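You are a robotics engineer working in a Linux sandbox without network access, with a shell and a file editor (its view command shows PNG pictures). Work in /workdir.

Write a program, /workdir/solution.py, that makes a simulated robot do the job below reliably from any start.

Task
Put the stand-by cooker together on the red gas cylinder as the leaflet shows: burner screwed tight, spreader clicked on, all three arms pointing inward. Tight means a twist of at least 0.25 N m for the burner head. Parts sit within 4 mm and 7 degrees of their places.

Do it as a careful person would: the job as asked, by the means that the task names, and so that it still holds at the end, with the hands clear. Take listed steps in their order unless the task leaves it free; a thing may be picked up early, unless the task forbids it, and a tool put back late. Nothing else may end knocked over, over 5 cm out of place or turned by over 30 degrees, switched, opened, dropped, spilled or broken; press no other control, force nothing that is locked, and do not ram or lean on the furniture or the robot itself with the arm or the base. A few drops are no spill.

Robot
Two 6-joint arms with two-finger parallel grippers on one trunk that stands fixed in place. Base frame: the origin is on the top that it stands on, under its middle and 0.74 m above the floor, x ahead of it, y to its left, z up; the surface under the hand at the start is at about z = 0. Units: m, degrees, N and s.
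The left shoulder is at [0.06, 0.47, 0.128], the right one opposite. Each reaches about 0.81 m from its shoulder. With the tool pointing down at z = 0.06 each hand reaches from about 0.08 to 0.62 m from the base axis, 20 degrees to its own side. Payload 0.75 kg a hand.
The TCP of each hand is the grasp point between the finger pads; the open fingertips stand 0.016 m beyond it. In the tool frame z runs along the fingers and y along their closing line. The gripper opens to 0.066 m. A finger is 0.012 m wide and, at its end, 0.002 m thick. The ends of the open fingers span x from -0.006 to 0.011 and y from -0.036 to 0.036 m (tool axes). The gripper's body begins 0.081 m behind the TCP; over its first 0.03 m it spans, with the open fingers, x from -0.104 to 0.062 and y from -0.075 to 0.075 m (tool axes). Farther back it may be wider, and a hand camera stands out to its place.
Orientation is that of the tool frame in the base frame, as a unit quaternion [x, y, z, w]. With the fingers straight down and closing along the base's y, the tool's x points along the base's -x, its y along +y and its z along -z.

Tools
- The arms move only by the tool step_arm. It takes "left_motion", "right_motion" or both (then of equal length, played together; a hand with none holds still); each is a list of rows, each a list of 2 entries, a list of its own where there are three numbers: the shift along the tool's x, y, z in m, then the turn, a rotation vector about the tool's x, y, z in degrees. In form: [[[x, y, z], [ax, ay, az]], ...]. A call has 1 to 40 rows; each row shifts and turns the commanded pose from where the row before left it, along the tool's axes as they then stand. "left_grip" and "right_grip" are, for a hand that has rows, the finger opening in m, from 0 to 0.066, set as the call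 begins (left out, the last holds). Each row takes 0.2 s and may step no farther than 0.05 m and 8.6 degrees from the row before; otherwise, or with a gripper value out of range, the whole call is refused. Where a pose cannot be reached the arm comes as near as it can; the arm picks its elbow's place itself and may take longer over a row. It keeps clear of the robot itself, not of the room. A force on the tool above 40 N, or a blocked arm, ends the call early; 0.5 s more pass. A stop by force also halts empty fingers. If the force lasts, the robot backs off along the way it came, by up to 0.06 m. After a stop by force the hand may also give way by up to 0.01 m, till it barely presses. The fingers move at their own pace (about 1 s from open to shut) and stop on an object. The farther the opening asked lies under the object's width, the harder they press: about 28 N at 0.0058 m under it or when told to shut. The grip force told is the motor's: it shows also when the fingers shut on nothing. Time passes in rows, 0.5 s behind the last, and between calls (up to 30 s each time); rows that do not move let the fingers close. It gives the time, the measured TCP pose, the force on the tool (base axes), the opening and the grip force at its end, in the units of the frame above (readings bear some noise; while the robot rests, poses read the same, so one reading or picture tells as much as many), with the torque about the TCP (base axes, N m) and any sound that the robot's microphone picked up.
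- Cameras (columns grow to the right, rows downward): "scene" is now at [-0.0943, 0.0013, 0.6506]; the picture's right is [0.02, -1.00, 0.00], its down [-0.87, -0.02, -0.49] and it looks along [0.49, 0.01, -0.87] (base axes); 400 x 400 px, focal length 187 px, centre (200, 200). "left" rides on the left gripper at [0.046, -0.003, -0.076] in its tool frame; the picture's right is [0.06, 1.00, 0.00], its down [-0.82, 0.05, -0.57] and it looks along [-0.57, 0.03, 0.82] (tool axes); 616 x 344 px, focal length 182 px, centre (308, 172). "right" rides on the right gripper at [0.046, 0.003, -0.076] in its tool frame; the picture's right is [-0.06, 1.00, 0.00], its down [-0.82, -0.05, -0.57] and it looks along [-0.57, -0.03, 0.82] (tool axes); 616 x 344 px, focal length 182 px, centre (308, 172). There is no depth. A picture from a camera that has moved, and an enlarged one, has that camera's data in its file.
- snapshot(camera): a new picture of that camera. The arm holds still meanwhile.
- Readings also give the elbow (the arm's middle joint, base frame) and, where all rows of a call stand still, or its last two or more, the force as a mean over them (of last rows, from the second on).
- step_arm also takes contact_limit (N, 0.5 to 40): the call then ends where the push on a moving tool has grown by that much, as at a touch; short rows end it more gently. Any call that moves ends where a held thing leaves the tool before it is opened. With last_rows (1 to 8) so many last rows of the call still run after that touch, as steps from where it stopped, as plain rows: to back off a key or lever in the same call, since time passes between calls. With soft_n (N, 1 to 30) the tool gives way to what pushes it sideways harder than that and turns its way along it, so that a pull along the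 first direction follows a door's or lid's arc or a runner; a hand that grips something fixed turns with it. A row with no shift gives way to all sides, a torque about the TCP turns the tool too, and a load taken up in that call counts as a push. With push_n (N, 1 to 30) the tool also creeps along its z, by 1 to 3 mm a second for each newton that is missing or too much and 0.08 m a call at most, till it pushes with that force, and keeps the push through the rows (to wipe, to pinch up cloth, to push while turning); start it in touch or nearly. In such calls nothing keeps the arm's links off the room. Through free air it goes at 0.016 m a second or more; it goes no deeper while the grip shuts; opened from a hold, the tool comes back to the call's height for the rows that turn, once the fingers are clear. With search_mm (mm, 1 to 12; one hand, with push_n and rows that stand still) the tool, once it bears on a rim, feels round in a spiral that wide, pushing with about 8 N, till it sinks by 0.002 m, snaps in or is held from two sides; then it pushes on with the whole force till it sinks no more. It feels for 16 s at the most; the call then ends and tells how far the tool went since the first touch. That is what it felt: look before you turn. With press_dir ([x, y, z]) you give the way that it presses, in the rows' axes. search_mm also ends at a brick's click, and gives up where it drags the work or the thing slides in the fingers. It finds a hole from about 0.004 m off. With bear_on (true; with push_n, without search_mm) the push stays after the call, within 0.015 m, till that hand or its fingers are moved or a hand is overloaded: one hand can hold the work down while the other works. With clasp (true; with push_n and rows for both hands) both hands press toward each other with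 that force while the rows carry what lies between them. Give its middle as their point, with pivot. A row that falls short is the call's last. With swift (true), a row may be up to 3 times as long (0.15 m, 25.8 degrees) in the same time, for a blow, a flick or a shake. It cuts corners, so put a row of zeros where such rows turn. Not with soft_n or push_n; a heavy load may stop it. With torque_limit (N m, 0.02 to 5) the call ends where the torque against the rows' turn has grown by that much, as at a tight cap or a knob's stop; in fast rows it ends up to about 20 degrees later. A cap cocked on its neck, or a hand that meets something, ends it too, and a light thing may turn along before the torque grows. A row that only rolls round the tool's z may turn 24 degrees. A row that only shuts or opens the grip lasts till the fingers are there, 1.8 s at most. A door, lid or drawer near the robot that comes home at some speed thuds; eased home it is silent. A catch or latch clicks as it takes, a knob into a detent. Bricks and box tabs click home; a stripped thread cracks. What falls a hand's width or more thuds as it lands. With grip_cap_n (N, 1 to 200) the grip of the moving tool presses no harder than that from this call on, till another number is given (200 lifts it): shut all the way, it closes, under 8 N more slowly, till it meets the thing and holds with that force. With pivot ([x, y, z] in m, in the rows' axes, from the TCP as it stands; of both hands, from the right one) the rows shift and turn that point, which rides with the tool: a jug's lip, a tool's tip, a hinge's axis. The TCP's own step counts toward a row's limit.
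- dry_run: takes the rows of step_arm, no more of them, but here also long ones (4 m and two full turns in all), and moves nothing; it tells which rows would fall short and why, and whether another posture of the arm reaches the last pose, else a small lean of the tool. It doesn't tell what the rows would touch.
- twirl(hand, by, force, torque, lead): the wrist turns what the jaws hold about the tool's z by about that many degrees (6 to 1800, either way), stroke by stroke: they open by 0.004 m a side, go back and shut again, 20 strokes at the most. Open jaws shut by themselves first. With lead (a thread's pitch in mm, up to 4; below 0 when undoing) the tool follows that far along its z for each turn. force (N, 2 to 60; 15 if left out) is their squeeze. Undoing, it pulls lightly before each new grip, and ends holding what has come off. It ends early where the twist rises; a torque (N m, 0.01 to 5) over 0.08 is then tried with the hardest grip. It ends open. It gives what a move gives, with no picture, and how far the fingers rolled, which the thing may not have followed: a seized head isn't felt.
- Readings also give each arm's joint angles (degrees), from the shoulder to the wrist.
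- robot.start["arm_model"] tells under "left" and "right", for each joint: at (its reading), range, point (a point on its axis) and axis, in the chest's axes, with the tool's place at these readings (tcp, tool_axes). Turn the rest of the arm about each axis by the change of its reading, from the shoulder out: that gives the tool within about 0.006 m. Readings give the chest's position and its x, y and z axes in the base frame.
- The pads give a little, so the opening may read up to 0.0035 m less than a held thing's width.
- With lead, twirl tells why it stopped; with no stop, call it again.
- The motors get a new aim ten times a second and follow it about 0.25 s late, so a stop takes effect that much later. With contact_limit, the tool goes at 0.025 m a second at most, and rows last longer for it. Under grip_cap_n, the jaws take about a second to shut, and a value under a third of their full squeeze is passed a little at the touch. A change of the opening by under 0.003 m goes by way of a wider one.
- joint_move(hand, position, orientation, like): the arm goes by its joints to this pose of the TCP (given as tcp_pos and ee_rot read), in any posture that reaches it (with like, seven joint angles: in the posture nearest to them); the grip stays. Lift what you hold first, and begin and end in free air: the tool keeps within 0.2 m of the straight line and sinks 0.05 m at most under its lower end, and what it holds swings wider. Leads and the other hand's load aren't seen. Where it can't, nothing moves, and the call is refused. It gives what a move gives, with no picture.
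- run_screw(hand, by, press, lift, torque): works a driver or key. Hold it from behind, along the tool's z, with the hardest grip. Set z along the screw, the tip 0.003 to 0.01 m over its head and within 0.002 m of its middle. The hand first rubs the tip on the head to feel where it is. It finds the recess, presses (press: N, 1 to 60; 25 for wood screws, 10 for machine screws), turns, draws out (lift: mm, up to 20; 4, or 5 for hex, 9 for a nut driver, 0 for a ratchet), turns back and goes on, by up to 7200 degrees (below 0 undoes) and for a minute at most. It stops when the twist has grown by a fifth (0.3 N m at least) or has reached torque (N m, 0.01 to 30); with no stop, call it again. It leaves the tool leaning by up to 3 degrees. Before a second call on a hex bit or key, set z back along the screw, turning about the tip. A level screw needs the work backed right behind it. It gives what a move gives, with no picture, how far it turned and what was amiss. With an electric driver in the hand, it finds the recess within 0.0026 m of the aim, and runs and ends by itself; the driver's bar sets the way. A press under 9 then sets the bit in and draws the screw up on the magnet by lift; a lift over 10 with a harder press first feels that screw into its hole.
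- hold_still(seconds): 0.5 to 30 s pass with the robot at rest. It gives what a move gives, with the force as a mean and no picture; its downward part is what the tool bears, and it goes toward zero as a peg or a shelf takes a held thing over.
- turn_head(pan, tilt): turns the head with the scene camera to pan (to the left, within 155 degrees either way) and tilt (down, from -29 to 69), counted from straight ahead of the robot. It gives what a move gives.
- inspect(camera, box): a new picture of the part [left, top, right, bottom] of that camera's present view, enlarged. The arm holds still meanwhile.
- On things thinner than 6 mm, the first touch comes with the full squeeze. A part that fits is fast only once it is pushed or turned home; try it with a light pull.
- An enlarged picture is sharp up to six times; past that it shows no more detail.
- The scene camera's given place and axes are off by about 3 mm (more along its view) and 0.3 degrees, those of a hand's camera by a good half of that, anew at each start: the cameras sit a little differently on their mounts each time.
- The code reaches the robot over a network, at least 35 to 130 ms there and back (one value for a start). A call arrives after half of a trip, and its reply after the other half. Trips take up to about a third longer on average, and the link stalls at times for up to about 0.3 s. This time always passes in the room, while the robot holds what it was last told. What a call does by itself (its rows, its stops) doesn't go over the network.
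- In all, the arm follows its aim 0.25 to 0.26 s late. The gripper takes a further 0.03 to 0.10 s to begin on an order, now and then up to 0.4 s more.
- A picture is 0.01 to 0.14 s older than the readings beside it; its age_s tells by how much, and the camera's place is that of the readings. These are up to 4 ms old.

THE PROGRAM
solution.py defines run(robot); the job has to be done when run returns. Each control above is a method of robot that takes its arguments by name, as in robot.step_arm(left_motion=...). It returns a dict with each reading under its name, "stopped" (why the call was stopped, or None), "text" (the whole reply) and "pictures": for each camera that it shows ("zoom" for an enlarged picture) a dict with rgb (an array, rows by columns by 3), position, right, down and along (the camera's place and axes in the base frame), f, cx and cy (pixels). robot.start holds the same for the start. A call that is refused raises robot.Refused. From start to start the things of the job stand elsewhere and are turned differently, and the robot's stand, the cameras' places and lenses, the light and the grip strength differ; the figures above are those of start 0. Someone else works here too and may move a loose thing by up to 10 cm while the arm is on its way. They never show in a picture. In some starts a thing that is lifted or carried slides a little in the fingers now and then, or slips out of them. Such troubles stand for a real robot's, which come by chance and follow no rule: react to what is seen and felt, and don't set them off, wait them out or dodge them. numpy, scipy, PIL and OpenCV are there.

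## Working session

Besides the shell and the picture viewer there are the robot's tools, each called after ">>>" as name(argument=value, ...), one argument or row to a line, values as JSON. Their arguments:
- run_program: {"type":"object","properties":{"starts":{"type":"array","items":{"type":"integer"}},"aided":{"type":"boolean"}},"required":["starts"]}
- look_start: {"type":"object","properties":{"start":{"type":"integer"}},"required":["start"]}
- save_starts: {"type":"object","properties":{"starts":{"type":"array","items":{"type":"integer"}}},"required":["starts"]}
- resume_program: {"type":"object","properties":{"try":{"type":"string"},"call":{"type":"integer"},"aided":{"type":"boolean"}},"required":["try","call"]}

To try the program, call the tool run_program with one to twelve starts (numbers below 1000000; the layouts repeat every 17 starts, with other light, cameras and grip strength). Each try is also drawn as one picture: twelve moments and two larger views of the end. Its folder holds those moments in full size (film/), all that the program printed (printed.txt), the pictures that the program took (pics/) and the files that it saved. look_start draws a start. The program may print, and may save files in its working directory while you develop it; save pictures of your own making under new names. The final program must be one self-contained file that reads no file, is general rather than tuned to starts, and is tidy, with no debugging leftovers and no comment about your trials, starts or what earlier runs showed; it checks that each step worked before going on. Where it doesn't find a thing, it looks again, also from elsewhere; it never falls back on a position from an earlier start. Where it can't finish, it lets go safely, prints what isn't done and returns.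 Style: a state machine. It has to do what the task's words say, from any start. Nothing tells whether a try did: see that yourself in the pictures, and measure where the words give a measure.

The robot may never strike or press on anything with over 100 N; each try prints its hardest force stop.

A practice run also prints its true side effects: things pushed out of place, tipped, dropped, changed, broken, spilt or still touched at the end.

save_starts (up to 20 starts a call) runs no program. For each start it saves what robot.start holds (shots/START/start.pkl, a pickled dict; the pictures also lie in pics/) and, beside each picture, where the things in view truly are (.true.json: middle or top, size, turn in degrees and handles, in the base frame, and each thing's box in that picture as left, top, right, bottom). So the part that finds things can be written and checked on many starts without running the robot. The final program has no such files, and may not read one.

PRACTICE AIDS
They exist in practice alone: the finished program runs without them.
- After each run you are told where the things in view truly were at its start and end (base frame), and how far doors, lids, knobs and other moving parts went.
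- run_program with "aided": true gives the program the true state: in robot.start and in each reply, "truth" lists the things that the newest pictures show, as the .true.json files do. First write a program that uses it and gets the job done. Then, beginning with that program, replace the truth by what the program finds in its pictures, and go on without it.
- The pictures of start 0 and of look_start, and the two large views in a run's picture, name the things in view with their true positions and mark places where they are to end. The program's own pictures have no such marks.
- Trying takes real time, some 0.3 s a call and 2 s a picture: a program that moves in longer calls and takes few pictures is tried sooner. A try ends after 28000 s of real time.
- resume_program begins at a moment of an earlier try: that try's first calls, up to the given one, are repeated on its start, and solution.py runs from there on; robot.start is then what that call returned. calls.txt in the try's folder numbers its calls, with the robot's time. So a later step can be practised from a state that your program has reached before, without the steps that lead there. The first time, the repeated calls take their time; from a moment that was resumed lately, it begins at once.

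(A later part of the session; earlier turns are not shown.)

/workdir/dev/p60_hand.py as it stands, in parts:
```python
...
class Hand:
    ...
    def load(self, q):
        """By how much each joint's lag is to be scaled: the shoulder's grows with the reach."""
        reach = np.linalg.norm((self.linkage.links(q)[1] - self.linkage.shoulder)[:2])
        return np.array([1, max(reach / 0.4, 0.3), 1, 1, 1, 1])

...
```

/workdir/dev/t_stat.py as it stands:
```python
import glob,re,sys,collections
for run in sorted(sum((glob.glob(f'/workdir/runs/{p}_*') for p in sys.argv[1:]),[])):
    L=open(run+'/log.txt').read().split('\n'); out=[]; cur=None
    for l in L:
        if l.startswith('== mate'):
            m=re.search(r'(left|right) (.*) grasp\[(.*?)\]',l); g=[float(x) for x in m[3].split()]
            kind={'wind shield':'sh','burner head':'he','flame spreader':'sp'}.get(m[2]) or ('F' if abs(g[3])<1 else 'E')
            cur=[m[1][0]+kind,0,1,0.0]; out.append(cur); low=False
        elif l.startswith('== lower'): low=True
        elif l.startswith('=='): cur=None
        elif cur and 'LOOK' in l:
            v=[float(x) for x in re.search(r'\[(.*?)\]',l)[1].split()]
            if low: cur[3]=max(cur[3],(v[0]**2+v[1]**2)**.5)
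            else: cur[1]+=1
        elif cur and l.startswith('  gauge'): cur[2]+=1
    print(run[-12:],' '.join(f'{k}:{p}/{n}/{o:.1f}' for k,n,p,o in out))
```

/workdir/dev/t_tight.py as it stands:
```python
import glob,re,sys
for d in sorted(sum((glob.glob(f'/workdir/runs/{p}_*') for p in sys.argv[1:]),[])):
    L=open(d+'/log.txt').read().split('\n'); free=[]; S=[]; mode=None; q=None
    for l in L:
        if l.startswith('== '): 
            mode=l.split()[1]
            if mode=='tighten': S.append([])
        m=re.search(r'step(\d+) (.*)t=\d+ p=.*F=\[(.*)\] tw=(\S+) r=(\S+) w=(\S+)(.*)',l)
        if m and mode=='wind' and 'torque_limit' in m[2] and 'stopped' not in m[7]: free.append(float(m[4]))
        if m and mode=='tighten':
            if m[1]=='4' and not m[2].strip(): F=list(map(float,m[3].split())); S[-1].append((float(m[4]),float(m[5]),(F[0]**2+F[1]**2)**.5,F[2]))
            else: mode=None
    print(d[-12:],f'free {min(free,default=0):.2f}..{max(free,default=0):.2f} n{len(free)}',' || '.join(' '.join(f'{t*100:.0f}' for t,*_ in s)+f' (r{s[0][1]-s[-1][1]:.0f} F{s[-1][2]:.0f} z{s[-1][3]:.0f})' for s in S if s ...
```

>>> run_program(
  starts=[323,324,325,327,328,329,330,331,332,333,334,335],
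  aided=false,
)

```text
start 323: the program ran to its end; ended at 783 s after 402 calls; force stops 0; side effects: none; picture: runs/040_start323/film.png
truly, at the start (base frame, m): small gas cylinder middle [0.315, 0.045, 0.089], turned -86.0 degrees; wind shield middle [0.12, 0.14, 0.017], turned 137.0 degrees; pot support arm middle [0.213, -0.155, 0.073], turned -86.0 degrees; pot support arm middle [0.268, -0.151, 0.073], turned -86.0 degrees; pot support arm middle [0.323, -0.147, 0.073], turned -86.0 degrees; burner head middle [0.489, 0.112, 0.032], turned -152.0 degrees; flame spreader middle [0.387, 0.247, 0.014], turned 72.0 degrees; arm holder middle [0.268, -0.155, 0.026], turned -86.0 degrees; fresh quail egg middle [0.3, -0.305, 0.023], turned 139.0 degrees; fresh quail egg middle [0.25, -0.305, 0.023], turned 127.0 degrees; fresh quail egg middle [0.3, -0.355, 0.023], turned -177.0 degrees; fresh quail egg middle [0.25, -0.355, 0.023], turned 49.0 degrees; pulp egg holder middle [0.275, -0.355, 0.007], turned -90.0 degrees; burner board middle [0.428, 0.225, 0.011], turned -84.0 degrees; upper egg tier middle [0.445, -0.345, 0.01], turned -90.0 degrees; fresh quail egg middle [0.3, -0.405, 0.023], turned -147.0 degrees
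truly, at the end (base frame, m): small gas cylinder middle [0.315, 0.045, 0.089], turned -86.0 degrees; wind shield middle [0.315, 0.045, 0.175], turned 44.0 degrees; pot support arm middle [0.369, 0.048, 0.185], turned 4.0 degrees; pot support arm middle [0.284, 0.09, 0.185], turned 124.0 degrees; pot support arm middle [0.291, -0.004, 0.185], turned -116.0 degrees; burner head middle [0.315, 0.045, 0.192], turned 96.0 degrees; flame spreader middle [0.315, 0.045, 0.223], turned 168.0 degrees; fresh quail egg middle [0.25, -0.405, 0.023], turned 5.0 degrees; fresh quail egg middle [0.25, -0.355, 0.023], turned 49.0 degrees; fresh quail egg middle [0.3, -0.405, 0.023], turned -147.0 degrees; fresh quail egg middle [0.3, -0.355, 0.023], turned -177.0 degrees; fresh quail egg middle [0.25, -0.305, 0.023], turned 127.0 degrees; pulp egg holder middle [0.275, -0.355, 0.007], turned -90.0 degrees; fresh quail egg middle [0.3, -0.305, 0.023], turned 139.0 degrees; egg rack base middle [0.34, -0.56, 0.016], turned -90.0 degrees; napkin middle [0.421, 0.406, 0.017], its own corners [[0.494, 0.496, 0.005], [0.332, 0.503, 0.005], [0.328, 0.308, 0.005], [0.52, 0.309, 0.031]], 43% lying open
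The cooker is put together.

start 324: the program ran to its end; ended at 876 s after 464 calls; force stops 0; side effects: none; picture: runs/040_start324/film.png
truly, at the start (base frame, m): small gas cylinder middle [0.351, 0.148, 0.089], turned 178.0 degrees; wind shield middle [0.106, 0.267, 0.017], turned -3.0 degrees; pot support arm middle [0.156, -0.04, 0.073], turned -124.0 degrees; pot support arm middle [0.202, -0.07, 0.073], turned -124.0 degrees; pot support arm middle [0.248, -0.101, 0.073], turned -124.0 degrees; burner head middle [0.1, 0.154, 0.032], turned 76.0 degrees; flame spreader middle [0.334, 0.359, 0.01], turned -150.0 degrees; egg rack base middle [0.29, -0.46, 0.016], turned -90.0 degrees; burner board middle [0.371, 0.301, 0.011], turned -91.0 degrees; fresh quail egg middle [0.25, -0.305, 0.023], turned -147.0 degrees; fresh quail egg middle [0.2, -0.305, 0.023], turned 5.0 degrees; fresh quail egg middle [0.25, -0.255, 0.023], turned -177.0 degrees; stand-by cooker leaflet middle [0.601, 0.213, 0.133], turned -93.0 degrees; fresh quail egg middle [0.2, -0.255, 0.023], turned 49.0 degrees; boiling rack leaflet middle [0.609, -0.46, 0.133], turned -90.0 degrees; napkin middle [0.371, 0.506, 0.017], its own corners [[0.444, 0.596, 0.005], [0.282, 0.603, 0.005], [0.278, 0.408, 0.005], [0.47, 0.409, 0.031]], 43% lying open
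truly, at the end (base frame, m): small gas cylinder middle [0.351, 0.148, 0.089], turned 178.0 degrees; wind shield middle [0.35, 0.147, 0.175], turned 104.0 degrees; pot support arm middle [0.399, 0.173, 0.185], turned 28.0 degrees; pot support arm middle [0.349, 0.093, 0.185], turned -92.0 degrees; pot support arm middle [0.304, 0.176, 0.185], turned 148.0 degrees; burner head middle [0.351, 0.148, 0.192], turned 53.0 degrees; flame spreader middle [0.351, 0.148, 0.223], turned -28.0 degrees; egg rack base middle [0.29, -0.46, 0.016], turned -90.0 degrees; fresh quail egg middle [0.2, -0.305, 0.023], turned 5.0 degrees; fresh quail egg middle [0.25, -0.305, 0.023], turned -147.0 degrees; napkin middle [0.371, 0.507, 0.017], its own corners [[0.444, 0.597, 0.005], [0.281, 0.605, 0.005], [0.278, 0.41, 0.005], [0.47, 0.41, 0.031]], 43% lying open; fresh quail egg middle [0.2, -0.255, 0.023], turned 49.0 degrees; fresh quail egg middle [0.25, -0.255, 0.023], turned -177.0 degrees; pulp egg holder middle [0.225, -0.255, 0.007], turned -90.0 degrees; washing tray middle [0.373, 0.606, 0.02], turned -90.0 degrees; fresh quail egg middle [0.2, -0.205, 0.023], turned 127.0 degrees
pick: the wind shield is not where it was
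The cooker is put together.

start 325: the program ran to its end; ended at 784 s after 367 calls; force stops 0; side effects: none; picture: runs/040_start325/film.png
truly, at the start (base frame, m): small gas cylinder middle [0.306, 0.08, 0.089], turned -99.0 degrees; wind shield middle [0.072, 0.161, 0.017], turned -173.0 degrees; pot support arm middle [0.298, -0.114, 0.073], turned -105.0 degrees; pot support arm middle [0.351, -0.128, 0.073], turned -105.0 degrees; pot support arm middle [0.404, -0.142, 0.073], turned -105.0 degrees; burner head middle [0.456, 0.311, 0.024], turned -7.0 degrees; flame spreader middle [0.248, 0.279, 0.006], turned 154.0 degrees; burner board middle [0.397, 0.249, 0.011], turned -90.0 degrees; arm holder middle [0.35, -0.132, 0.026], turned -105.0 degrees; fresh quail egg middle [0.25, -0.255, 0.023], turned 139.0 degrees; fresh quail egg middle [0.2, -0.255, 0.023], turned 127.0 degrees; fresh quail egg middle [0.25, -0.305, 0.023], turned -177.0 degrees; fresh quail egg middle [0.2, -0.305, 0.023], turned 49.0 degrees; stand-by cooker leaflet middle [0.609, 0.096, 0.133], turned -91.0 degrees; pulp egg holder middle [0.225, -0.305, 0.007], turned -90.0 degrees; upper egg tier middle [0.395, -0.295, 0.01], turned -90.0 degrees
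truly, at the end (base frame, m): small gas cylinder middle [0.305, 0.08, 0.089], turned -100.0 degrees; wind shield middle [0.305, 0.08, 0.175], turned 116.0 degrees; pot support arm middle [0.286, 0.131, 0.185], turned 110.0 degrees; pot support arm middle [0.358, 0.071, 0.185], turned -10.0 degrees; pot support arm middle [0.27, 0.039, 0.185], turned -130.0 degrees; burner head middle [0.305, 0.08, 0.192], turned 64.0 degrees; flame spreader middle [0.305, 0.08, 0.223], turned -53.0 degrees; fresh quail egg middle [0.2, -0.355, 0.023], turned 5.0 degrees; fresh quail egg middle [0.25, -0.355, 0.023], turned -147.0 degrees; egg rack base middle [0.29, -0.51, 0.016], turned -90.0 degrees; fresh quail egg middle [0.2, -0.305, 0.023], turned 49.0 degrees; fresh quail egg middle [0.25, -0.305, 0.023], turned -177.0 degrees; napkin middle [0.371, 0.458, 0.017], its own corners [[0.443, 0.549, 0.005], [0.281, 0.556, 0.005], [0.278, 0.361, 0.005], [0.471, 0.362, 0.031]], 43% lying open; pulp egg holder middle [0.225, -0.305, 0.007], turned -90.0 degrees; fresh quail egg middle [0.2, -0.255, 0.023], turned 127.0 degrees; fresh quail egg middle [0.25, -0.255, 0.023], turned 139.0 degrees
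pick: the wind shield is not where it was
The cooker is put together.

start 327: the program ran to its end; ended at 931 s after 469 calls; force stops 0; side effects: none; picture: runs/040_start327/film.png
truly, at the start (base frame, m): small gas cylinder middle [0.224, -0.033, 0.089], turned -82.0 degrees; wind shield middle [0.142, 0.211, 0.017], turned 163.0 degrees; pot support arm middle [0.323, -0.196, 0.073], turned -106.0 degrees; pot support arm middle [0.376, -0.211, 0.073], turned -106.0 degrees; pot support arm middle [0.429, -0.226, 0.073], turned -106.0 degrees; burner head middle [0.412, -0.104, 0.032], turned 8.0 degrees; flame spreader middle [0.357, 0.192, 0.014], turned -94.0 degrees; arm holder middle [0.375, -0.215, 0.026], turned -106.0 degrees; burner board middle [0.396, 0.172, 0.011], turned -75.0 degrees; fresh quail egg middle [0.25, -0.355, 0.023], turned 139.0 degrees; fresh quail egg middle [0.2, -0.355, 0.023], turned 127.0 degrees; fresh quail egg middle [0.25, -0.405, 0.023], turned -177.0 degrees; fresh quail egg middle [0.2, -0.405, 0.023], turned 49.0 degrees; pulp egg holder middle [0.225, -0.405, 0.007], turned -90.0 degrees; upper egg tier middle [0.395, -0.395, 0.01], turned -90.0 degrees; stand-by cooker leaflet middle [0.604, -0.021, 0.133], turned -91.0 degrees
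truly, at the end (base frame, m): small gas cylinder middle [0.187, 0.04, 0.089], turned -80.0 degrees; wind shield middle [0.187, 0.039, 0.175], turned 152.0 degrees; pot support arm middle [0.152, 0.082, 0.185], turned 130.0 degrees; pot support arm middle [0.24, 0.05, 0.185], turned 10.0 degrees; pot support arm middle [0.168, -0.011, 0.185], turned -110.0 degrees; burner head middle [0.187, 0.04, 0.192], turned 92.0 degrees; flame spreader middle [0.187, 0.04, 0.223], turned 27.0 degrees; fresh quail egg middle [0.2, -0.455, 0.023], turned 5.0 degrees; fresh quail egg middle [0.25, -0.455, 0.023], turned -147.0 degrees; fresh quail egg middle [0.2, -0.405, 0.023], turned 49.0 degrees; fresh quail egg middle [0.25, -0.405, 0.023], turned -177.0 degrees; fresh quail egg middle [0.2, -0.355, 0.023], turned 127.0 degrees; fresh quail egg middle [0.25, -0.355, 0.023], turned 139.0 degrees; pulp egg holder middle [0.225, -0.405, 0.007], turned -90.0 degrees; egg rack base middle [0.29, -0.61, 0.016], turned -90.0 degrees; washing tray middle [0.373, 0.455, 0.02], turned -90.0 degrees
calibrate: the right hand could not be calibrated
The cooker is put together.

start 328: the program ran to its end; ended at 760 s after 364 calls; force stops 0; side effects: none; picture: runs/040_start328/film.png
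truly, at the start (base frame, m): small gas cylinder middle [0.304, 0.06, 0.089], turned -89.0 degrees; wind shield middle [0.108, 0.168, 0.017], turned 161.0 degrees; pot support arm middle [0.307, -0.088, 0.073], turned -90.0 degrees; pot support arm middle [0.362, -0.088, 0.073], turned -90.0 degrees; pot support arm middle [0.417, -0.088, 0.073], turned -90.0 degrees; burner head middle [0.485, 0.215, 0.04], turned 89.0 degrees; flame spreader middle [0.456, 0.318, 0.006], turned -88.0 degrees; arm holder middle [0.362, -0.092, 0.026], turned -90.0 degrees; fresh quail egg middle [0.3, -0.255, 0.023], turned 139.0 degrees; fresh quail egg middle [0.25, -0.255, 0.023], turned 127.0 degrees; burner board middle [0.452, 0.246, 0.011], turned -92.0 degrees; fresh quail egg middle [0.3, -0.305, 0.023], turned -177.0 degrees; fresh quail egg middle [0.25, -0.305, 0.023], turned 49.0 degrees; pulp egg holder middle [0.275, -0.305, 0.007], turned -90.0 degrees; upper egg tier middle [0.445, -0.295, 0.01], turned -90.0 degrees; fresh quail egg middle [0.3, -0.355, 0.023], turned -147.0 degrees
truly, at the end (base frame, m): small gas cylinder middle [0.301, 0.06, 0.089], turned -91.0 degrees; wind shield middle [0.301, 0.06, 0.175], turned 22.0 degrees; pot support arm middle [0.275, 0.108, 0.185], turned 119.0 degrees; pot support arm middle [0.355, 0.059, 0.185], turned -1.0 degrees; pot support arm middle [0.272, 0.014, 0.185], turned -121.0 degrees; burner head middle [0.301, 0.06, 0.192], turned -60.0 degrees; flame spreader middle [0.301, 0.06, 0.223], turned -99.0 degrees; fresh quail egg middle [0.25, -0.355, 0.023], turned 5.0 degrees; fresh quail egg middle [0.3, -0.355, 0.023], turned -147.0 degrees; fresh quail egg middle [0.25, -0.305, 0.023], turned 49.0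 degrees; egg rack base middle [0.34, -0.51, 0.016], turned -90.0 degrees; fresh quail egg middle [0.3, -0.305, 0.023], turned -177.0 degrees; pulp egg holder middle [0.275, -0.305, 0.007], turned -90.0 degrees; fresh quail egg middle [0.25, -0.255, 0.023], turned 127.0 degrees; fresh quail egg middle [0.3, -0.255, 0.023], turned 139.0 degrees; napkin middle [0.421, 0.456, 0.017], its own corners [[0.494, 0.546, 0.005], [0.331, 0.554, 0.005], [0.328, 0.359, 0.005], [0.52, 0.359, 0.031]], 43% lying open
The cooker is put together.

start 329: the program ran to its end; ended at 771 s after 347 calls; force stops 0; side effects: none; picture: runs/040_start329/film.png
truly, at the start (base frame, m): small gas cylinder middle [0.292, -0.039, 0.089], turned -86.0 degrees; wind shield middle [0.154, 0.159, 0.017], turned 157.0 degrees; pot support arm middle [0.307, -0.205, 0.073], turned -92.0 degrees; pot support arm middle [0.362, -0.208, 0.073], turned -92.0 degrees; pot support arm middle [0.417, -0.21, 0.073], turned -92.0 degrees; burner head middle [0.444, -0.009, 0.032], turned 33.0 degrees; flame spreader middle [0.361, 0.142, 0.014], turned -13.0 degrees; arm holder middle [0.362, -0.212, 0.026], turned -92.0 degrees; burner board middle [0.369, 0.157, 0.011], turned -91.0 degrees; fresh quail egg middle [0.25, -0.355, 0.023], turned 139.0 degrees; fresh quail egg middle [0.2, -0.355, 0.023], turned 127.0 degrees; fresh quail egg middle [0.25, -0.405, 0.023], turned -177.0 degrees; fresh quail egg middle [0.2, -0.405, 0.023], turned 49.0 degrees; upper egg tier middle [0.395, -0.395, 0.01], turned -90.0 degrees; pulp egg holder middle [0.225, -0.405, 0.007], turned -90.0 degrees; fresh quail egg middle [0.25, -0.455, 0.023], turned -147.0 degrees
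truly, at the end (base frame, m): small gas cylinder middle [0.292, -0.04, 0.089], turned -88.0 degrees; wind shield middle [0.292, -0.04, 0.175], turned 95.0 degrees; pot support arm middle [0.347, -0.038, 0.185], turned 2.0 degrees; pot support arm middle [0.263, 0.005, 0.185], turned 122.0 degrees; pot support arm middle [0.267, -0.088, 0.185], turned -118.0 degrees; burner head middle [0.292, -0.04, 0.192], turned -48.0 degrees; flame spreader middle [0.292, -0.04, 0.223], turned 20.0 degrees; fresh quail egg middle [0.2, -0.455, 0.023], turned 5.0 degrees; fresh quail egg middle [0.25, -0.455, 0.023], turned -147.0 degrees; fresh quail egg middle [0.2, -0.405, 0.023], turned 49.0 degrees; fresh quail egg middle [0.25, -0.405, 0.023], turned -177.0 degrees; fresh quail egg middle [0.2, -0.355, 0.023], turned 127.0 degrees; fresh quail egg middle [0.25, -0.355, 0.023], turned 139.0 degrees; pulp egg holder middle [0.225, -0.405, 0.007], turned -90.0 degrees; egg rack base middle [0.29, -0.61, 0.016], turned -90.0 degrees; washing tray middle [0.373, 0.455, 0.02], turned -90.0 degrees
pick: the burner head lies otherwise than planned for
The cooker is put together.

start 330: the program ran to its end; ended at 926 s after 497 calls; force stops 0; side effects: none; picture: runs/040_start330/film.png
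truly, at the start (base frame, m): small gas cylinder middle [0.266, 0.075, 0.089], turned -81.0 degrees; wind shield middle [0.229, 0.256, 0.017], turned -91.0 degrees; pot support arm middle [0.23, -0.12, 0.073], turned -74.0 degrees; pot support arm middle [0.283, -0.105, 0.073], turned -74.0 degrees; pot support arm middle [0.336, -0.091, 0.073], turned -74.0 degrees; burner head middle [0.437, 0.112, 0.032], turned 77.0 degrees; flame spreader middle [0.343, 0.281, 0.014], turned 171.0 degrees; arm holder middle [0.284, -0.11, 0.026], turned -74.0 degrees; burner board middle [0.403, 0.288, 0.011], turned -95.0 degrees; fresh quail egg middle [0.25, -0.255, 0.023], turned 139.0 degrees; fresh quail egg middle [0.2, -0.255, 0.023], turned 127.0 degrees; fresh quail egg middle [0.25, -0.305, 0.023], turned -177.0 degrees; fresh quail egg middle [0.2, -0.305, 0.023], turned 49.0 degrees; napkin middle [0.371, 0.456, 0.017], its own corners [[0.444, 0.546, 0.005], [0.281, 0.554, 0.005], [0.278, 0.359, 0.005], [0.47, 0.359, 0.031]], 43% lying open; pulp egg holder middle [0.225, -0.305, 0.007], turned -90.0 degrees; stand-by cooker leaflet middle [0.602, 0.03, 0.133], turned -92.0 degrees
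truly, at the end (base frame, m): small gas cylinder middle [0.266, 0.075, 0.089], turned -81.0 degrees; wind shield middle [0.266, 0.074, 0.175], turned -50.0 degrees; pot support arm middle [0.32, 0.084, 0.185], turned 9.0 degrees; pot support arm middle [0.247, 0.024, 0.185], turned -111.0 degrees; pot support arm middle [0.232, 0.118, 0.185], turned 129.0 degrees; burner head middle [0.266, 0.075, 0.192], turned 55.0 degrees; flame spreader middle [0.266, 0.075, 0.223], turned -150.0 degrees; fresh quail egg middle [0.2, -0.355, 0.023], turned 5.0 degrees; fresh quail egg middle [0.25, -0.355, 0.023], turned -147.0 degrees; egg rack base middle [0.29, -0.51, 0.016], turned -90.0 degrees; fresh quail egg middle [0.2, -0.305, 0.023], turned 49.0 degrees; fresh quail egg middle [0.25, -0.305, 0.023], turned -177.0 degrees; pulp egg holder middle [0.225, -0.305, 0.007], turned -90.0 degrees; napkin middle [0.371, 0.456, 0.017], its own corners [[0.444, 0.546, 0.005], [0.281, 0.554, 0.005], [0.278, 0.359, 0.005], [0.47, 0.359, 0.031]], 43% lying open; fresh quail egg middle [0.2, -0.255, 0.023], turned 127.0 degrees; fresh quail egg middle [0.25, -0.255, 0.023], turned 139.0 degrees
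The cooker is put together.

start 331: the program ran to its end; ended at 915 s after 480 calls; force stops 0; side effects: none; picture: runs/040_start331/film.png
truly, at the start (base frame, m): small gas cylinder middle [0.299, -0.016, 0.089], turned -81.0 degrees; wind shield middle [0.199, 0.175, 0.017], turned -67.0 degrees; pot support arm middle [0.291, -0.186, 0.073], turned -106.0 degrees; pot support arm middle [0.343, -0.201, 0.073], turned -106.0 degrees; pot support arm middle [0.396, -0.217, 0.073], turned -106.0 degrees; burner head middle [0.48, 0.029, 0.032], turned 50.0 degrees; flame spreader middle [0.435, 0.16, 0.014], turned -23.0 degrees; arm holder middle [0.342, -0.205, 0.026], turned -106.0 degrees; fresh quail egg middle [0.3, -0.355, 0.023], turned 139.0 degrees; fresh quail egg middle [0.25, -0.355, 0.023], turned 127.0 degrees; burner board middle [0.441, 0.155, 0.011], turned -87.0 degrees; fresh quail egg middle [0.3, -0.405, 0.023], turned -177.0 degrees; fresh quail egg middle [0.25, -0.405, 0.023], turned 49.0 degrees; pulp egg holder middle [0.275, -0.405, 0.007], turned -90.0 degrees; fresh quail egg middle [0.3, -0.455, 0.023], turned -147.0 degrees; upper egg tier middle [0.445, -0.395, 0.01], turned -90.0 degrees
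truly, at the end (base frame, m): small gas cylinder middle [0.298, -0.015, 0.089], turned -83.0 degrees; wind shield middle [0.298, -0.016, 0.175], turned -147.0 degrees; pot support arm middle [0.351, -0.009, 0.185], turned 7.0 degrees; pot support arm middle [0.276, -0.065, 0.185], turned -113.0 degrees; pot support arm middle [0.265, 0.028, 0.185], turned 127.0 degrees; burner head middle [0.298, -0.015, 0.192], turned -37.0 degrees; flame spreader middle [0.298, -0.015, 0.223], turned -88.0 degrees; fresh quail egg middle [0.25, -0.455, 0.023], turned 5.0 degrees; fresh quail egg middle [0.25, -0.405, 0.023], turned 49.0 degrees; fresh quail egg middle [0.3, -0.455, 0.023], turned -147.0 degrees; fresh quail egg middle [0.3, -0.405, 0.023], turned -177.0 degrees; fresh quail egg middle [0.25, -0.355, 0.023], turned 127.0 degrees; fresh quail egg middle [0.3, -0.355, 0.023], turned 139.0 degrees; pulp egg holder middle [0.275, -0.405, 0.007], turned -90.0 degrees; egg rack base middle [0.34, -0.61, 0.016], turned -90.0 degrees; washing tray middle [0.423, 0.455, 0.02], turned -90.0 degrees
The cooker is put together.

start 332: the program ran to its end; ended at 945 s after 468 calls; force stops 0; side effects: none; picture: runs/040_start332/film.png
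truly, at the start (base frame, m): small gas cylinder middle [0.304, 0.026, 0.089], turned -98.0 degrees; wind shield middle [0.185, 0.26, 0.017], turned 3.0 degrees; pot support arm middle [0.343, -0.166, 0.073], turned -99.0 degrees; pot support arm middle [0.398, -0.175, 0.073], turned -99.0 degrees; pot support arm middle [0.452, -0.183, 0.073], turned -99.0 degrees; burner head middle [0.542, 0.218, 0.032], turned -15.0 degrees; flame spreader middle [0.355, 0.2, 0.014], turned 137.0 degrees; arm holder middle [0.397, -0.179, 0.026], turned -99.0 degrees; fresh quail egg middle [0.3, -0.305, 0.023], turned 139.0 degrees; fresh quail egg middle [0.25, -0.305, 0.023], turned 127.0 degrees; fresh quail egg middle [0.3, -0.355, 0.023], turned -177.0 degrees; fresh quail egg middle [0.25, -0.355, 0.023], turned 49.0 degrees; burner board middle [0.404, 0.226, 0.011], turned -97.0 degrees; pulp egg holder middle [0.275, -0.355, 0.007], turned -90.0 degrees; fresh quail egg middle [0.3, -0.405, 0.023], turned -147.0 degrees; fresh quail egg middle [0.25, -0.405, 0.023], turned 5.0 degrees
truly, at the end (base frame, m): small gas cylinder middle [0.304, 0.026, 0.089], turned -99.0 degrees; wind shield middle [0.305, 0.025, 0.175], turned -115.0 degrees; pot support arm middle [0.358, 0.017, 0.185], turned -9.0 degrees; pot support arm middle [0.27, -0.016, 0.185], turned -129.0 degrees; pot support arm middle [0.285, 0.076, 0.185], turned 111.0 degrees; burner head middle [0.304, 0.026, 0.192], turned -112.0 degrees; flame spreader middle [0.304, 0.026, 0.223], turned -142.0 degrees; fresh quail egg middle [0.25, -0.405, 0.023], turned 5.0 degrees; fresh quail egg middle [0.3, -0.405, 0.023], turned -147.0 degrees; fresh quail egg middle [0.25, -0.355, 0.023], turned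 49.0 degrees; fresh quail egg middle [0.3, -0.355, 0.023], turned -177.0 degrees; fresh quail egg middle [0.25, -0.305, 0.023], turned 127.0 degrees; pulp egg holder middle [0.275, -0.355, 0.007], turned -90.0 degrees; fresh quail egg middle [0.3, -0.305, 0.023], turned 139.0 degrees; egg rack base middle [0.34, -0.56, 0.016], turned -90.0 degrees; napkin middle [0.421, 0.406, 0.017], its own corners [[0.494, 0.496, 0.005], [0.331, 0.504, 0.005], [0.328, 0.309, 0.005], [0.52, 0.309, 0.031]], 43% lying open
The cooker is put together.

start 333: the program ran to its end; ended at 1025 s after 555 calls; force stops 0; side effects: none; picture: runs/040_start333/film.png
truly, at the start (base frame, m): small gas cylinder middle [0.315, 0.174, 0.089], turned -98.0 degrees; wind shield middle [0.223, 0.402, 0.017], turned -100.0 degrees; pot support arm middle [0.287, -0.024, 0.073], turned -81.0 degrees; pot support arm middle [0.341, -0.015, 0.073], turned -81.0 degrees; pot support arm middle [0.395, -0.007, 0.073], turned -81.0 degrees; burner head middle [0.475, 0.12, 0.032], turned -13.0 degrees; flame spreader middle [0.473, 0.206, 0.006], turned 104.0 degrees; arm holder middle [0.342, -0.02, 0.026], turned -81.0 degrees; fresh quail egg middle [0.3, -0.155, 0.023], turned 139.0 degrees; fresh quail egg middle [0.25, -0.155, 0.023], turned 127.0 degrees; fresh quail egg middle [0.3, -0.205, 0.023], turned -177.0 degrees; burner board middle [0.43, 0.352, 0.011], turned -90.0 degrees; fresh quail egg middle [0.25, -0.205, 0.023], turned 49.0 degrees; pulp egg holder middle [0.275, -0.205, 0.007], turned -90.0 degrees; fresh quail egg middle [0.3, -0.255, 0.023], turned -147.0 degrees; fresh quail egg middle [0.25, -0.255, 0.023], turned 5.0 degrees
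truly, at the end (base frame, m): small gas cylinder middle [0.315, 0.174, 0.089], turned -98.0 degrees; wind shield middle [0.316, 0.174, 0.175], turned 165.0 degrees; pot support arm middle [0.295, 0.224, 0.185], turned 112.0 degrees; pot support arm middle [0.281, 0.131, 0.185], turned -128.0 degrees; pot support arm middle [0.369, 0.166, 0.185], turned -8.0 degrees; burner head middle [0.315, 0.174, 0.192], turned 5.0 degrees; flame spreader middle [0.315, 0.174, 0.223], turned -63.0 degrees; egg rack base middle [0.34, -0.41, 0.016], turned -90.0 degrees; fresh quail egg middle [0.25, -0.255, 0.023], turned 5.0 degrees; fresh quail egg middle [0.3, -0.255, 0.023], turned -147.0 degrees; napkin middle [0.421, 0.556, 0.017], its own corners [[0.494, 0.646, 0.005], [0.332, 0.653, 0.005], [0.328, 0.458, 0.005], [0.52, 0.459, 0.031]], 43% lying open; fresh quail egg middle [0.25, -0.205, 0.023], turned 49.0 degrees; fresh quail egg middle [0.3, -0.205, 0.023], turned -177.0 degrees; burner board middle [0.43, 0.352, 0.011], turned -90.0 degrees; pulp egg holder middle [0.275, -0.205, 0.007], turned -90.0 degrees; fresh quail egg middle [0.25, -0.155, 0.023], turned 127.0 degrees
The cooker is put together.

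start 334: the program ran to its end; ended at 995 s after 509 calls; force stops 0; side effects: none; picture: runs/040_start334/film.png
truly, at the start (base frame, m): small gas cylinder middle [0.299, 0.106, 0.089], turned -89.0 degrees; wind shield middle [0.187, 0.292, 0.017], turned -147.0 degrees; pot support arm middle [0.255, -0.118, 0.073], turned -92.0 degrees; pot support arm middle [0.31, -0.12, 0.073], turned -92.0 degrees; pot support arm middle [0.365, -0.121, 0.073], turned -92.0 degrees; burner head middle [0.451, -0.051, 0.032], turned 121.0 degrees; flame spreader middle [0.448, 0.128, 0.006], turned -14.0 degrees; arm holder middle [0.31, -0.124, 0.026], turned -92.0 degrees; fresh quail egg middle [0.3, -0.255, 0.023], turned 139.0 degrees; fresh quail egg middle [0.25, -0.255, 0.023], turned 127.0 degrees; burner board middle [0.43, 0.252, 0.011], turned -90.0 degrees; fresh quail egg middle [0.3, -0.305, 0.023], turned -177.0 degrees; fresh quail egg middle [0.25, -0.305, 0.023], turned 49.0 degrees; pulp egg holder middle [0.275, -0.305, 0.007], turned -90.0 degrees; upper egg tier middle [0.445, -0.295, 0.01], turned -90.0 degrees; fresh quail egg middle [0.3, -0.355, 0.023], turned -147.0 degrees
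truly, at the end (base frame, m): small gas cylinder middle [0.299, 0.106, 0.089], turned -89.0 degrees; wind shield middle [0.298, 0.105, 0.175], turned 19.0 degrees; pot support arm middle [0.353, 0.107, 0.185], turned 1.0 degrees; pot support arm middle [0.272, 0.059, 0.185], turned -119.0 degrees; pot support arm middle [0.271, 0.153, 0.185], turned 121.0 degrees; burner head middle [0.299, 0.106, 0.192], turned 144.0 degrees; flame spreader middle [0.299, 0.106, 0.223], turned 8.0 degrees; fresh quail egg middle [0.25, -0.355, 0.023], turned 5.0 degrees; fresh quail egg middle [0.3, -0.355, 0.023], turned -147.0 degrees; fresh quail egg middle [0.25, -0.305, 0.023], turned 49.0 degrees; egg rack base middle [0.34, -0.51, 0.016], turned -90.0 degrees; fresh quail egg middle [0.3, -0.305, 0.023], turned -177.0 degrees; pulp egg holder middle [0.275, -0.305, 0.007], turned -90.0 degrees; fresh quail egg middle [0.25, -0.255, 0.023], turned 127.0 degrees; fresh quail egg middle [0.3, -0.255, 0.023], turned 139.0 degrees; napkin middle [0.421, 0.456, 0.017], its own corners [[0.494, 0.546, 0.005], [0.332, 0.553, 0.005], [0.328, 0.358, 0.005], [0.52, 0.359, 0.031]], 43% lying open
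lift: the pot support arm slid in the fingers
lift: the holder came up with the arm
The cooker is put together.

start 335: the program ran to its end; ended at 993 s after 519 calls; force stops 0; side effects: none; picture: runs/040_start335/film.png
truly, at the start (base frame, m): small gas cylinder middle [0.248, 0.035, 0.089], turned -103.0 degrees; wind shield middle [0.141, 0.235, 0.017], turned 13.0 degrees; pot support arm middle [0.207, -0.154, 0.073], turned -80.0 degrees; pot support arm middle [0.261, -0.145, 0.073], turned -80.0 degrees; pot support arm middle [0.315, -0.136, 0.073], turned -80.0 degrees; burner head middle [0.413, -0.122, 0.032], turned 138.0 degrees; flame spreader middle [0.381, 0.254, 0.012], turned 96.0 degrees; arm holder middle [0.262, -0.149, 0.026], turned -80.0 degrees; burner board middle [0.348, 0.21, 0.011], turned -98.0 degrees; fresh quail egg middle [0.25, -0.305, 0.023], turned 139.0 degrees; stand-by cooker leaflet middle [0.586, 0.062, 0.133], turned -90.0 degrees; fresh quail egg middle [0.2, -0.305, 0.023], turned 127.0 degrees; fresh quail egg middle [0.25, -0.355, 0.023], turned -177.0 degrees; upper egg tier middle [0.395, -0.345, 0.01], turned -90.0 degrees; fresh quail egg middle [0.2, -0.355, 0.023], turned 49.0 degrees; pulp egg holder middle [0.225, -0.355, 0.007], turned -90.0 degrees
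truly, at the end (base frame, m): small gas cylinder middle [0.259, 0.051, 0.089], turned -117.0 degrees; wind shield middle [0.26, 0.051, 0.174], turned -160.0 degrees; pot support arm middle [0.308, 0.027, 0.185], turned -27.0 degrees; pot support arm middle [0.214, 0.021, 0.185], turned -147.0 degrees; pot support arm middle [0.257, 0.105, 0.185], turned 93.0 degrees; burner head middle [0.259, 0.051, 0.192], turned 59.0 degrees; flame spreader middle [0.259, 0.051, 0.223], turned 7.0 degrees; fresh quail egg middle [0.2, -0.405, 0.023], turned 5.0 degrees; fresh quail egg middle [0.25, -0.405, 0.023], turned -147.0 degrees; fresh quail egg middle [0.2, -0.355, 0.023], turned 49.0 degrees; fresh quail egg middle [0.25, -0.355, 0.023], turned -177.0 degrees; fresh quail egg middle [0.2, -0.305, 0.023], turned 127.0 degrees; pulp egg holder middle [0.225, -0.355, 0.007], turned -90.0 degrees; fresh quail egg middle [0.25, -0.305, 0.023], turned 139.0 degrees; egg rack base middle [0.29, -0.56, 0.016], turned -90.0 degrees; napkin middle [0.371, 0.406, 0.017], its own corners [[0.444, 0.496, 0.005], [0.281, 0.504, 0.005], [0.278, 0.309, 0.005], [0.47, 0.309, 0.031]], 43% lying open
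screw: the burner head is not where it was
The cooker is put together.
```

```bash
cd /workdir/dev; python3 t_tight.py 040 | cut -c1-200; python3 t_stat.py 040 | cut -c1-200; awk '/^== screw/{p=1} /^== pick/{if(p&&c++>=0)exit} p' ../runs/040_start335/log.txt | grep -vE '^ +J |sweep' | cut -c1-210 | head -90
```

```text
040_start323 free 0.01..0.08 n8 1 27 46 44 38 34 43 53 (r11 F4 z2) || -7 20 51 (r0 F7 z0)
040_start324 free 0.01..0.08 n8 -13 17 43 51 58 (r4 F8 z-0)
040_start325 free 0.03..0.07 n8 -0 29 29 37 44 50 53 (r9 F2 z1) || -14 18 33 39 30 31 49 (r8 F4 z3)
040_start327 free 0.03..0.07 n8 -8 24 47 52 52 60 (r6 F5 z3)
040_start328 free 0.02..0.09 n8 9 37 45 53 62 (r5 F5 z4)
040_start329 free 0.03..0.08 n8 3 35 39 24 25 40 45 (r-10 F2 z4) || -12 12 45 41 45 33 33 33 (r-11 F1 z0) || -13 24 46 (r-0 F2 z-3)
040_start330 free 0.03..0.09 n8 5 37 38 46 56 (r5 F4 z-0)
040_start331 free 0.00..0.10 n8 -4 31 45 47 49 65 (r-7 F10 z10)
040_start332 free 0.03..0.09 n8 -8 27 48 59 (r2 F12 z9)
040_start333 free -0.01..0.07 n8 16 36 47 55 52 61 (r7 F2 z1)
040_start334 free 0.03..0.09 n8 4 32 54 61 (r2 F8 z7)
040_start335 free 0.02..0.11 n8 -1 33 39 33 48 34 41 (r10 F12 z-9) || -15 21 49 52 74 (r2 F8 z5)
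040_start323 lsh:1/3/0.5 lhe:1/5/1.0 lsp:2/8/0.0 rF:1/3/0.6 rE:2/10/1.5 rE:1/2/0.9
040_start324 lsh:1/3/0.7 lhe:4/17/1.0 lsp:1/4/0.0 lF:1/5/1.0 rE:1/6/0.9 rF:1/4/1.1
040_start325 lsh:1/4/0.6 lhe:1/3/0.6 lsp:1/3/0.0 rF:1/4/0.9 lE:1/3/0.4 rE:1/4/0.5
040_start327 lsh:2/7/0.7 rhe:1/5/0.8 lsp:1/5/0.0 rE:1/3/0.4 lF:1/3/0.5 rF:1/6/0.7 rE:1/3/0.8
040_start328 lsh:1/3/0.2 lhe:1/2/0.9 lsp:1/6/0.0 rF:1/4/1.2 lE:1/2/0.7 rE:1/6/0.6
040_start329 lsh:1/3/1.0 lhe:1/2/0.4 lsp:1/2/0.0 rF:1/3/0.6 rE:1/2/0.7 rE:1/6/0.4
040_start330 lsh:1/5/0.7 lhe:1/3/1.0 lsp:5/21/0.0 rF:1/5/0.4 lF:1/3/1.0 rE:1/5/0.4 rF:1/3/0.6
040_start331 lsh:2/8/0.9 lhe:1/2/0.4 lsp:2/11/0.0 rE:3/15/0.9 rE:1/3/0.4 rF:1/5/0.7
040_start332 lsh:2/8/0.4 lhe:1/4/0.6 lsp:1/3/0.0 rF:1/2/0.6 rE:4/16/1.0 lE:1/3/0.9 rF:1/2/0.8
040_start333 lsh:1/3/0.7 lhe:1/3/0.8 lsp:6/23/0.0 rF:1/6/0.5 lF:1/6/0.7 lE:1/3/1.0 rF:2/11/0.8
040_start334 lsh:1/4/0.4 lhe:1/4/0.3 lsp:1/3/0.0 rF:1/7/0.7 lF:1/5/1.1 rE:1/7/0.6 rF:1/7/0.8
040_start335 lsh:2/6/0.4 rhe:1/6/0.6 lsp:1/5/0.0 rF:2/9/0.9 lF:1/2/0.8 rE:2/7/0.4 rF:1/3/0.9
== screw #152 t=275 real=685
      #153 r step20  t=283 p=[ 203.1 -456.7  334.7] F=[2.5 0.8 3.9] tw=-0.02 r=5.1 w=66.1  
      #154 l step19 {'left_grip': 0.066} t=288 p=[251.1  33.  267.6] F=[-3.3  9.2 -3.3] tw=-0.01 r=159.2 w=65.9  
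  sight cylinder [251.7  35.2   0.6  -0.1   0.1 -13.3] moved [-0.9  1.7  0.3] v043
      #156 l step5  t=292 p=[251.7  34.8 269.7] F=[ 0.2  0.3 -1.4] tw=0.03 r=159.0 w=65.9  
      #157 l step9  t=295 p=[252.2  36.7 241.7] F=[  5.2 -12.9   4.2] tw=-0.03 r=159.2 w=65.9  
  refine ['cyli [-0.6  0.5  0.5  0.2  0.1 -0. ]'] cy49 sh78 he55 so82 so19 so66 v044
      #159 l step8  t=297 p=[252.5  36.4 223. ] F=[  5.9 -12.2   3.4] tw=0.03 r=159.3 w=65.9  
  refine ['cyli [ 0.3 -0.1  0.1 -0.   0.   0. ]'] cy50 sh74 he64 so87 so70 v045
      #161 l step4  t=299 p=[252.6  34.7 217.2] F=[-2.2  7.1 -2.5] tw=0.02 r=159.3 w=65.9  
      #162 l step4  t=300 p=[252.2  35.2 219.6] F=[ 1.3 -3.9 -2.1] tw=-0.01 r=159.3 w=65.9  
  refine ['cyli [-0.4 -0.1  0.1 -0.   0.   0. ]'] cy41 sh74 he69 so87 so67 v046
      #164 l step1 {'left_grip': 0} t=302 p=[252.1  35.3 220.1] F=[ 2.8 -8.   1. ] tw=-0.01 r=159.1 w=50.4  
== wind #164 t=302 real=724
      #165 l step40 {'torque_limit': 0.25} t=312 p=[251.7  36.3 218.9] F=[-5.5 11.7 -1. ] tw=0.06 r=-115.4 w=50.4  
      #166 l step9 {'torque_limit': 0.25} t=315 p=[251.4  36.1 218.6] F=[-3.6  8.1 -0.7] tw=0.07 r=-160.5 w=50.3  
      #167 l step1 {'left_grip': 0.066} t=316 p=[251.8  35.2 219.7] F=[-1.5  1.2  0.7] tw=0.01 r=-161.0 w=66.1  
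      #168 l step40  t=324 p=[252.3  35.6 221.2] F=[-1.2  5.6 -1.2] tw=-0.00 r=113.2 w=66.1  
      #169 l step10  t=327 p=[251.4  32.9 219.6] F=[ 1.5 -3.8  3.4] tw=-0.01 r=158.5 w=66.1  
  refine ['cyli [-0.7  0.7 -0.2 -0.1 -0.  -0.6]'] cy39 sh75 he69 so86 so67 v047
      #171 l step5  t=329 p=[250.9  35.9 219.7] F=[  5.9 -11.    3.5] tw=-0.03 r=159.5 w=66.1  
      #172 l step1 {'left_grip': 0} t=331 p=[250.8  35.8 219.8] F=[  3.4 -10.4   0.5] tw=-0.01 r=159.7 w=51.1  
== wind #172 t=331 real=760
      #173 l step40 {'torque_limit': 0.25} t=340 p=[250.8  37.3 219. ] F=[ 2.2 -5.5 14.2] tw=0.02 r=-114.7 w=51.1  
      #174 l step9 {'torque_limit': 0.25} t=342 p=[250.3  36.9 218.8] F=[ 1.7 -4.5 -0.4] tw=0.11 r=-159.8 w=51.1  
      #175 l step1 {'left_grip': 0.066} t=344 p=[250.3  37.  219. ] F=[ 1.1 -4.1 -0.5] tw=-0.01 r=-160.3 w=65.7  
      #176 l step40  t=352 p=[252.3  39.2 218.5] F=[ 4.  -7.7  1.3] tw=-0.03 r=113.8 w=65.7  
      #177 l step10  t=355 p=[249.8  41.2 219.1] F=[ 3.1 -6.2 -0.4] tw=-0.00 r=159.1 w=65.7  
  refine ['cyli [-1.7  1.   0.1  0.   0.1 -0.8]'] cy45 sh77 he65 so81 so78 v048
      #179 l step5  t=357 p=[249.   38.  219.5] F=[-3.8  8.8 -5.5] tw=0.00 r=159.4 w=65.7  
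      #180 l step1 {'left_grip': 0} t=358 p=[249.6  38.  219.5] F=[-2.7  4.   0.2] tw=-0.01 r=159.7 w=50.5  
== wind #180 t=358 real=797
      #181 l step40 {'torque_limit': 0.25} t=370 p=[250.   37.5 218.6] F=[ 0.6 -1.8  4.8] tw=0.04 r=-114.6 w=50.1  
      #182 l step9 {'torque_limit': 0.25} t=372 p=[249.7  38.  218.3] F=[ 1.7 -1.7 -4.3] tw=0.05 r=-159.9 w=50.1  
      #183 l step1 {'left_grip': 0.066} t=373 p=[249.7  37.9 218.4] F=[ 0.7 -3.4 -1.3] tw=-0.03 r=-160.1 w=66.1  
      #184 l step40  t=382 p=[252.   38.1 218.3] F=[ 4.2 -6.9  0.6] tw=-0.01 r=114.4 w=66.1  
      #185 l step10  t=384 p=[249.9  38.3 221.8] F=[ 2.2 -2.7 -1.6] tw=-0.06 r=159.8 w=66.1  
  refine ['cyli [-0.5  0.2  0.1  0.1  0.2  0.1]'] cy46 sh77 he61 so84 so72 v049
      #187 l step5  t=386 p=[249.7  37.9 218.9] F=[-2.1  6.7 -2.2] tw=0.02 r=159.6 w=66.1  
      #188 l step1 {'left_grip': 0} t=388 p=[249.9  37.8 218.8] F=[-4.9  9.7  0. ] tw=-0.01 r=159.7 w=50.5  
== wind #188 t=388 real=843
      #189 l step40 {'torque_limit': 0.25} t=399 p=[250.1  37.4 217.8] F=[-2.4  5.9  3.7] tw=0.04 r=-114.5 w=50.7  
      #190 l step9 {'torque_limit': 0.25} t=401 p=[249.9  37.5 217.5] F=[ 1.8 -5.8  1.6] tw=0.07 r=-160.0 w=50.7  
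      #191 l step1 {'left_grip': 0.066} t=402 p=[250.2  36.9 217.6] F=[ 2.6 -5.4  3.5] tw=0.01 r=-160.4 w=65.8  
      #192 l step40  t=411 p=[251.5  37.4 216.4] F=[ 4.8 -9.8  2.9] tw=-0.03 r=113.9 w=65.8  
      #193 l step10  t=413 p=[251.   37.  218.4] F=[-3.1  6.7 -3.5] tw=-0.02 r=159.0 w=65.8  
  refine ['cyli [ 0.2 -0.2  0.1 -0.  -0.  -0.1]'] cy39 sh77 he64 so86 so71 v050
      #195 l step5  t=415 p=[249.9  36.8 217. ] F=[ 0.3 -0.2  3.5] tw=-0.03 r=159.8 w=65.8  
      #196 l step1 {'left_grip': 0} t=417 p=[249.8  37.2 216.5] F=[-1.2  2.6  3. ] tw=0.00 r=159.7 w=50.4  
== wind #196 t=417 real=884
      #197 l step40 {'torque_limit': 0.25} t=428 p=[257.   40.4 215.5] F=[ 0.   0.4 -1. ] tw=-0.34 r=-50.6 w=51.1 stopped in row 32 (left hand): the torque grew by the amount asked; the commanded pose is now th
== tighten #197 t=428 real=904
      #198 l step4  t=429 p=[257.   40.4 215.5] F=[-1.5  2.3 -1.9] tw=-0.01 r=-50.6 w=51.1  
      #199 l step4  t=430 p=[257.   40.4 215.5] F=[-3.9  5.7 -5.7] tw=0.33 r=-50.6 w=51.1  
      #200 l step4  t=432 p=[257.5  40.7 215.7] F=[-2.3  5.9 -4.9] tw=0.39 r=-52.1 w=51.1  
      #201 l step4  t=433 p=[258.9  41.5 215.5] F=[-5.5 11.3 -8.6] tw=0.33 r=-54.5 w=51.1  
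      #202 l step4  t=434 p=[259.7  42.  215.8] F=[-3.2  7.6 -6.7] tw=0.48 r=-56.0 w=51.1  
      #203 l step4  t=436 p=[261.4  42.5 215.8] F=[-5.5 11.8 -9.2] tw=0.34 r=-58.5 w=51.1  
      #204 l step4  t=437 p=[262.3  42.7 215.8] F=[-4.3 11.4 -8.7] tw=0.41 r=-60.5 w=51.1  
      #205 l step1 {'left_grip': 0.066} t=439 p=[262.5  42.9 215.9] F=[-1.6  2.7 -2.3] tw=0.05 r=-60.6 w=65.9  
      #206 l step36  t=447 p=[245.   21.8 216.3] F=[-1.5  3.4 -3.5] tw=-0.28 r=163.9 w=66.0  
  refine ['cyli [ 4.   2.1  2.5  0.4 -0.9 -2.6]'] cy2 sh18 he21 so49 so27 v051
!! screw Lost('the burner head is not where it was')
== recover #207 t=447 real=937
      #208 l step1 {'left_grip': 0.066} t=448 p=[245.1  21.8 216.3] F=[-1.9  4.1 -4.1] tw=-0.26 r=164.0 w=66.0  
      #209 l step11  t=451 p=[244.6  21.8 275.9] F=[-4.  11.8 -7.5] tw=0.05 r=168.4 w=65.9  
== survey #209 t=451 real=943
      #210 l join0  t=452 p=[243.9  18.9 267.7] F=[  5.4 -13.    4.9] tw=-0.00 r=164.1 w=65.9  
      #211 l step20  t=456 p=[201.8 462.7 331.8] F=[ 2.7 -0.6  4.8] tw=0.01 r=4.1 w=65.9  
  spot leaflet True [506.4  71.6   0.   -0.7  -0.2  -2.5]
  spot cylinder True [268.8  50.5  -7.4  -0.5   0.3 -25.5]
  spot tray True [378.4 512.9   0.    0.3  -0.3   0.4]
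  spot arm holder True [ 270.6 -165.6   -0.    -0.2   -0.8  100. ]
  fathom 0.73 [ -0.2  -0.7 159.9   0.7  -0.2   0. ] v052
  recall burner head True
  spot flame spreader True [388.2 256.    4.  -18.    4.8   0. ]
== calibrate #221 t=456 real=971
== choose #221 t=456 real=971
== screw #221 t=456 real=971
      #222 l step19 {'left_grip': 0.066} t=470 p=[265.9  56.2 264.7] F=[-4.3  8.8 -3. ] tw=0.04 r=156.3 w=65.9  
  sight cylinder [262.   51.7   0.7   0.2   0.4 -25.7] moved [-1.7  1.9  0.7] v053
      #224 l step5  t=475 p=[263.5  50.3 263.2] F=[-3.6  8.8 -5.7] tw=-0.02 r=157.1 w=65.9  
      #225 l step9  t=478 p=[263.2  49.6 232.7] F=[  6.1 -11.4   4.5] tw=-0.02 r=157.0 w=65.9  
  refine ['cyli [ 0.  -0.3  0.5 -0.1 -0.1  0. ]'] cy20 sh78 he57 so88 so78 v054
      #227 l step8  t=480 p=[263.1  49.3 212.6] F=[ 5.2 -9.7  3.1] tw=-0.03 r=157.1 w=65.9  
  refine ['cyli [ 0.3 -0.3  0.  -0.1 -0.1  0.1]'] cy16 sh71 he68 so83 so83 v055
      #229 l step4  t=482 p=[262.3  50.5 214. ] F=[ 2.8 -7.2 -0.3] tw=-0.01 r=157.1 w=65.9  
  refine ['cyli [-0.1  0.1 -0.3  0.   0.   0. ]'] cy21 sh72 he66 so88 so83 v056
      #231 l step1 {'left_grip': 0} t=484 p=[262.6  50.7 214.3] F=[ 4.6 -7.3  0.4] tw=0.01 r=157.1 w=50.3  
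== wind #231 t=484 real=999
```

```bash
cd /workdir/dev; grep -vE '^ +J |sweep' ../runs/040_start325/log.txt | awk '/^== pick.*burner/{p=1} /^== mate/{if(p)exit} p' | cut -c1-190; grep 'spot tray' ../runs/040_start325/log.txt; python3 - <<'E'
import cv2,glob
from util import *
fs=sorted(glob.glob('../runs/040_start325/v*burnerhead.jpg'))
print(fs)
E
```

```text
== pick #83 t=186 real=505 left burner head grasp[ -3.8   0.   50.2   0.  130.    0. ] place[   0.    0.    0.   -0.   -0. -130.]
      #84 l step28 {'left_grip': 0.066} t=197 p=[466.1 355.7  72.9] F=[ 0.6 -0.6  2.8] tw=0.02 r=91.3 w=65.3  
  sight burner head [454.6 282.4  19.  -60.   60.4  72.5] moved [ 2.  -2.6  2. ] v024
      #86 l step5  t=201 p=[470.  354.2  73.5] F=[-7.9  0.5  0. ] tw=0.03 r=90.4 w=65.3  
      #87 l step9  t=203 p=[463.9 341.8  51.4] F=[ 1.7 -0.1  1.8] tw=0.02 r=89.5 w=65.3  
  refine ['burn [ 0.1  0.1  0.2 -0.1 -0.1  0. ]'] he66 v025
      #89 l step8  t=206 p=[456.9 330.3  32.7] F=[1.4 0.4 2.9] tw=-0.00 r=89.0 w=65.3  
  refine ['burn [-0.3 -0.1  0.4 -0.1 -0.2  0. ]'] he69 v026
      #91 l step1 {'left_grip': 0} t=208 p=[456.8 330.1  32.6] F=[-0.2  1.1  4.9] tw=-0.05 r=88.9 w=51.2  
== lift #91 t=208 real=528
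      #92 l step12  t=210 p=[456.2 331.7  92.8] F=[ 1.3 -0.3 -6.2] tw=0.01 r=93.7 w=51.2  
  gauge 0.74 [-0.7 -0.  -1.1 -0.  -0.4 -0. ] -> [-0.7  0.1 -1.   0.  -0.4 -0.1] v027
== carry #93 t=210 real=547
      #94 l step38  t=221 p=[307.   85.9 251.7] F=[-2.9  2.6 -1.5] tw=0.00 r=-98.9 w=50.6  
  sight cylinder [306.1  84.9   1.2   0.2  -0.5  -8.9] moved [ 4.5  1.1 -0.4] v028
      #96 l step5  t=225 p=[306.7  87.2 252.2] F=[ 2.5 -3.  -4.8] tw=0.01 r=-98.9 w=50.6  
  gauge 0.62 [-0.7  0.1 -1.   0.  -0.4 -0.1] -> [-0.8 -0.  -0.9 -0.  -0.4  0. ] v029
  spot tray True [369.  564.8  -0.    0.5  -0.3   0.5]
  spot tray True [369.  565.2  -0.    0.5  -0.3   0.5]
['../runs/040_start325/v024_sight_burnerhead.jpg']
```

```bash
cd /workdir/dev; python3 - <<'E'
import cv2,numpy as np,glob
fs=sorted(glob.glob('../runs/040_start325/film/*'))
print([f.split('/')[-1] for f in fs])
a=[cv2.resize(cv2.imread(f),(616,344)) for f in sorted(glob.glob('../runs/040_start325/v02[45]*.jpg'))]
b=cv2.imread(sorted(glob.glob('../runs/040_start325/pics/*scene*.png'))[0])
b=cv2.resize(b[90:230,20:260],(1232,719),interpolation=cv2.INTER_CUBIC)
cv2.imwrite('/tmp/o.png',np.vstack([np.hstack(a),b[100:600]]))
E
grep -h -o 'washing tray middle [^;]*' /dev/null; python3 - <<'E'
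import json,glob
for f in glob.glob('/workdir/shots/2/pics/*scene*.true.json'):
    d=json.load(open(f))
    for t in (d if isinstance(d,list) else d.get('things',d)):
        if 'tray' in t['name'] or 'napkin' in t['name']: print({k:v for k,v in t.items() if k!='box'})
E
```

```text
['00_0s.png', '01_24s.png', '02_75s.png', '03_121s.png', '04_148s.png', '05_197s.png', '06_261s.png', '07_339s.png', '08_421s.png', '09_529s.png', '10_697s.png', '11_784s.png']
```

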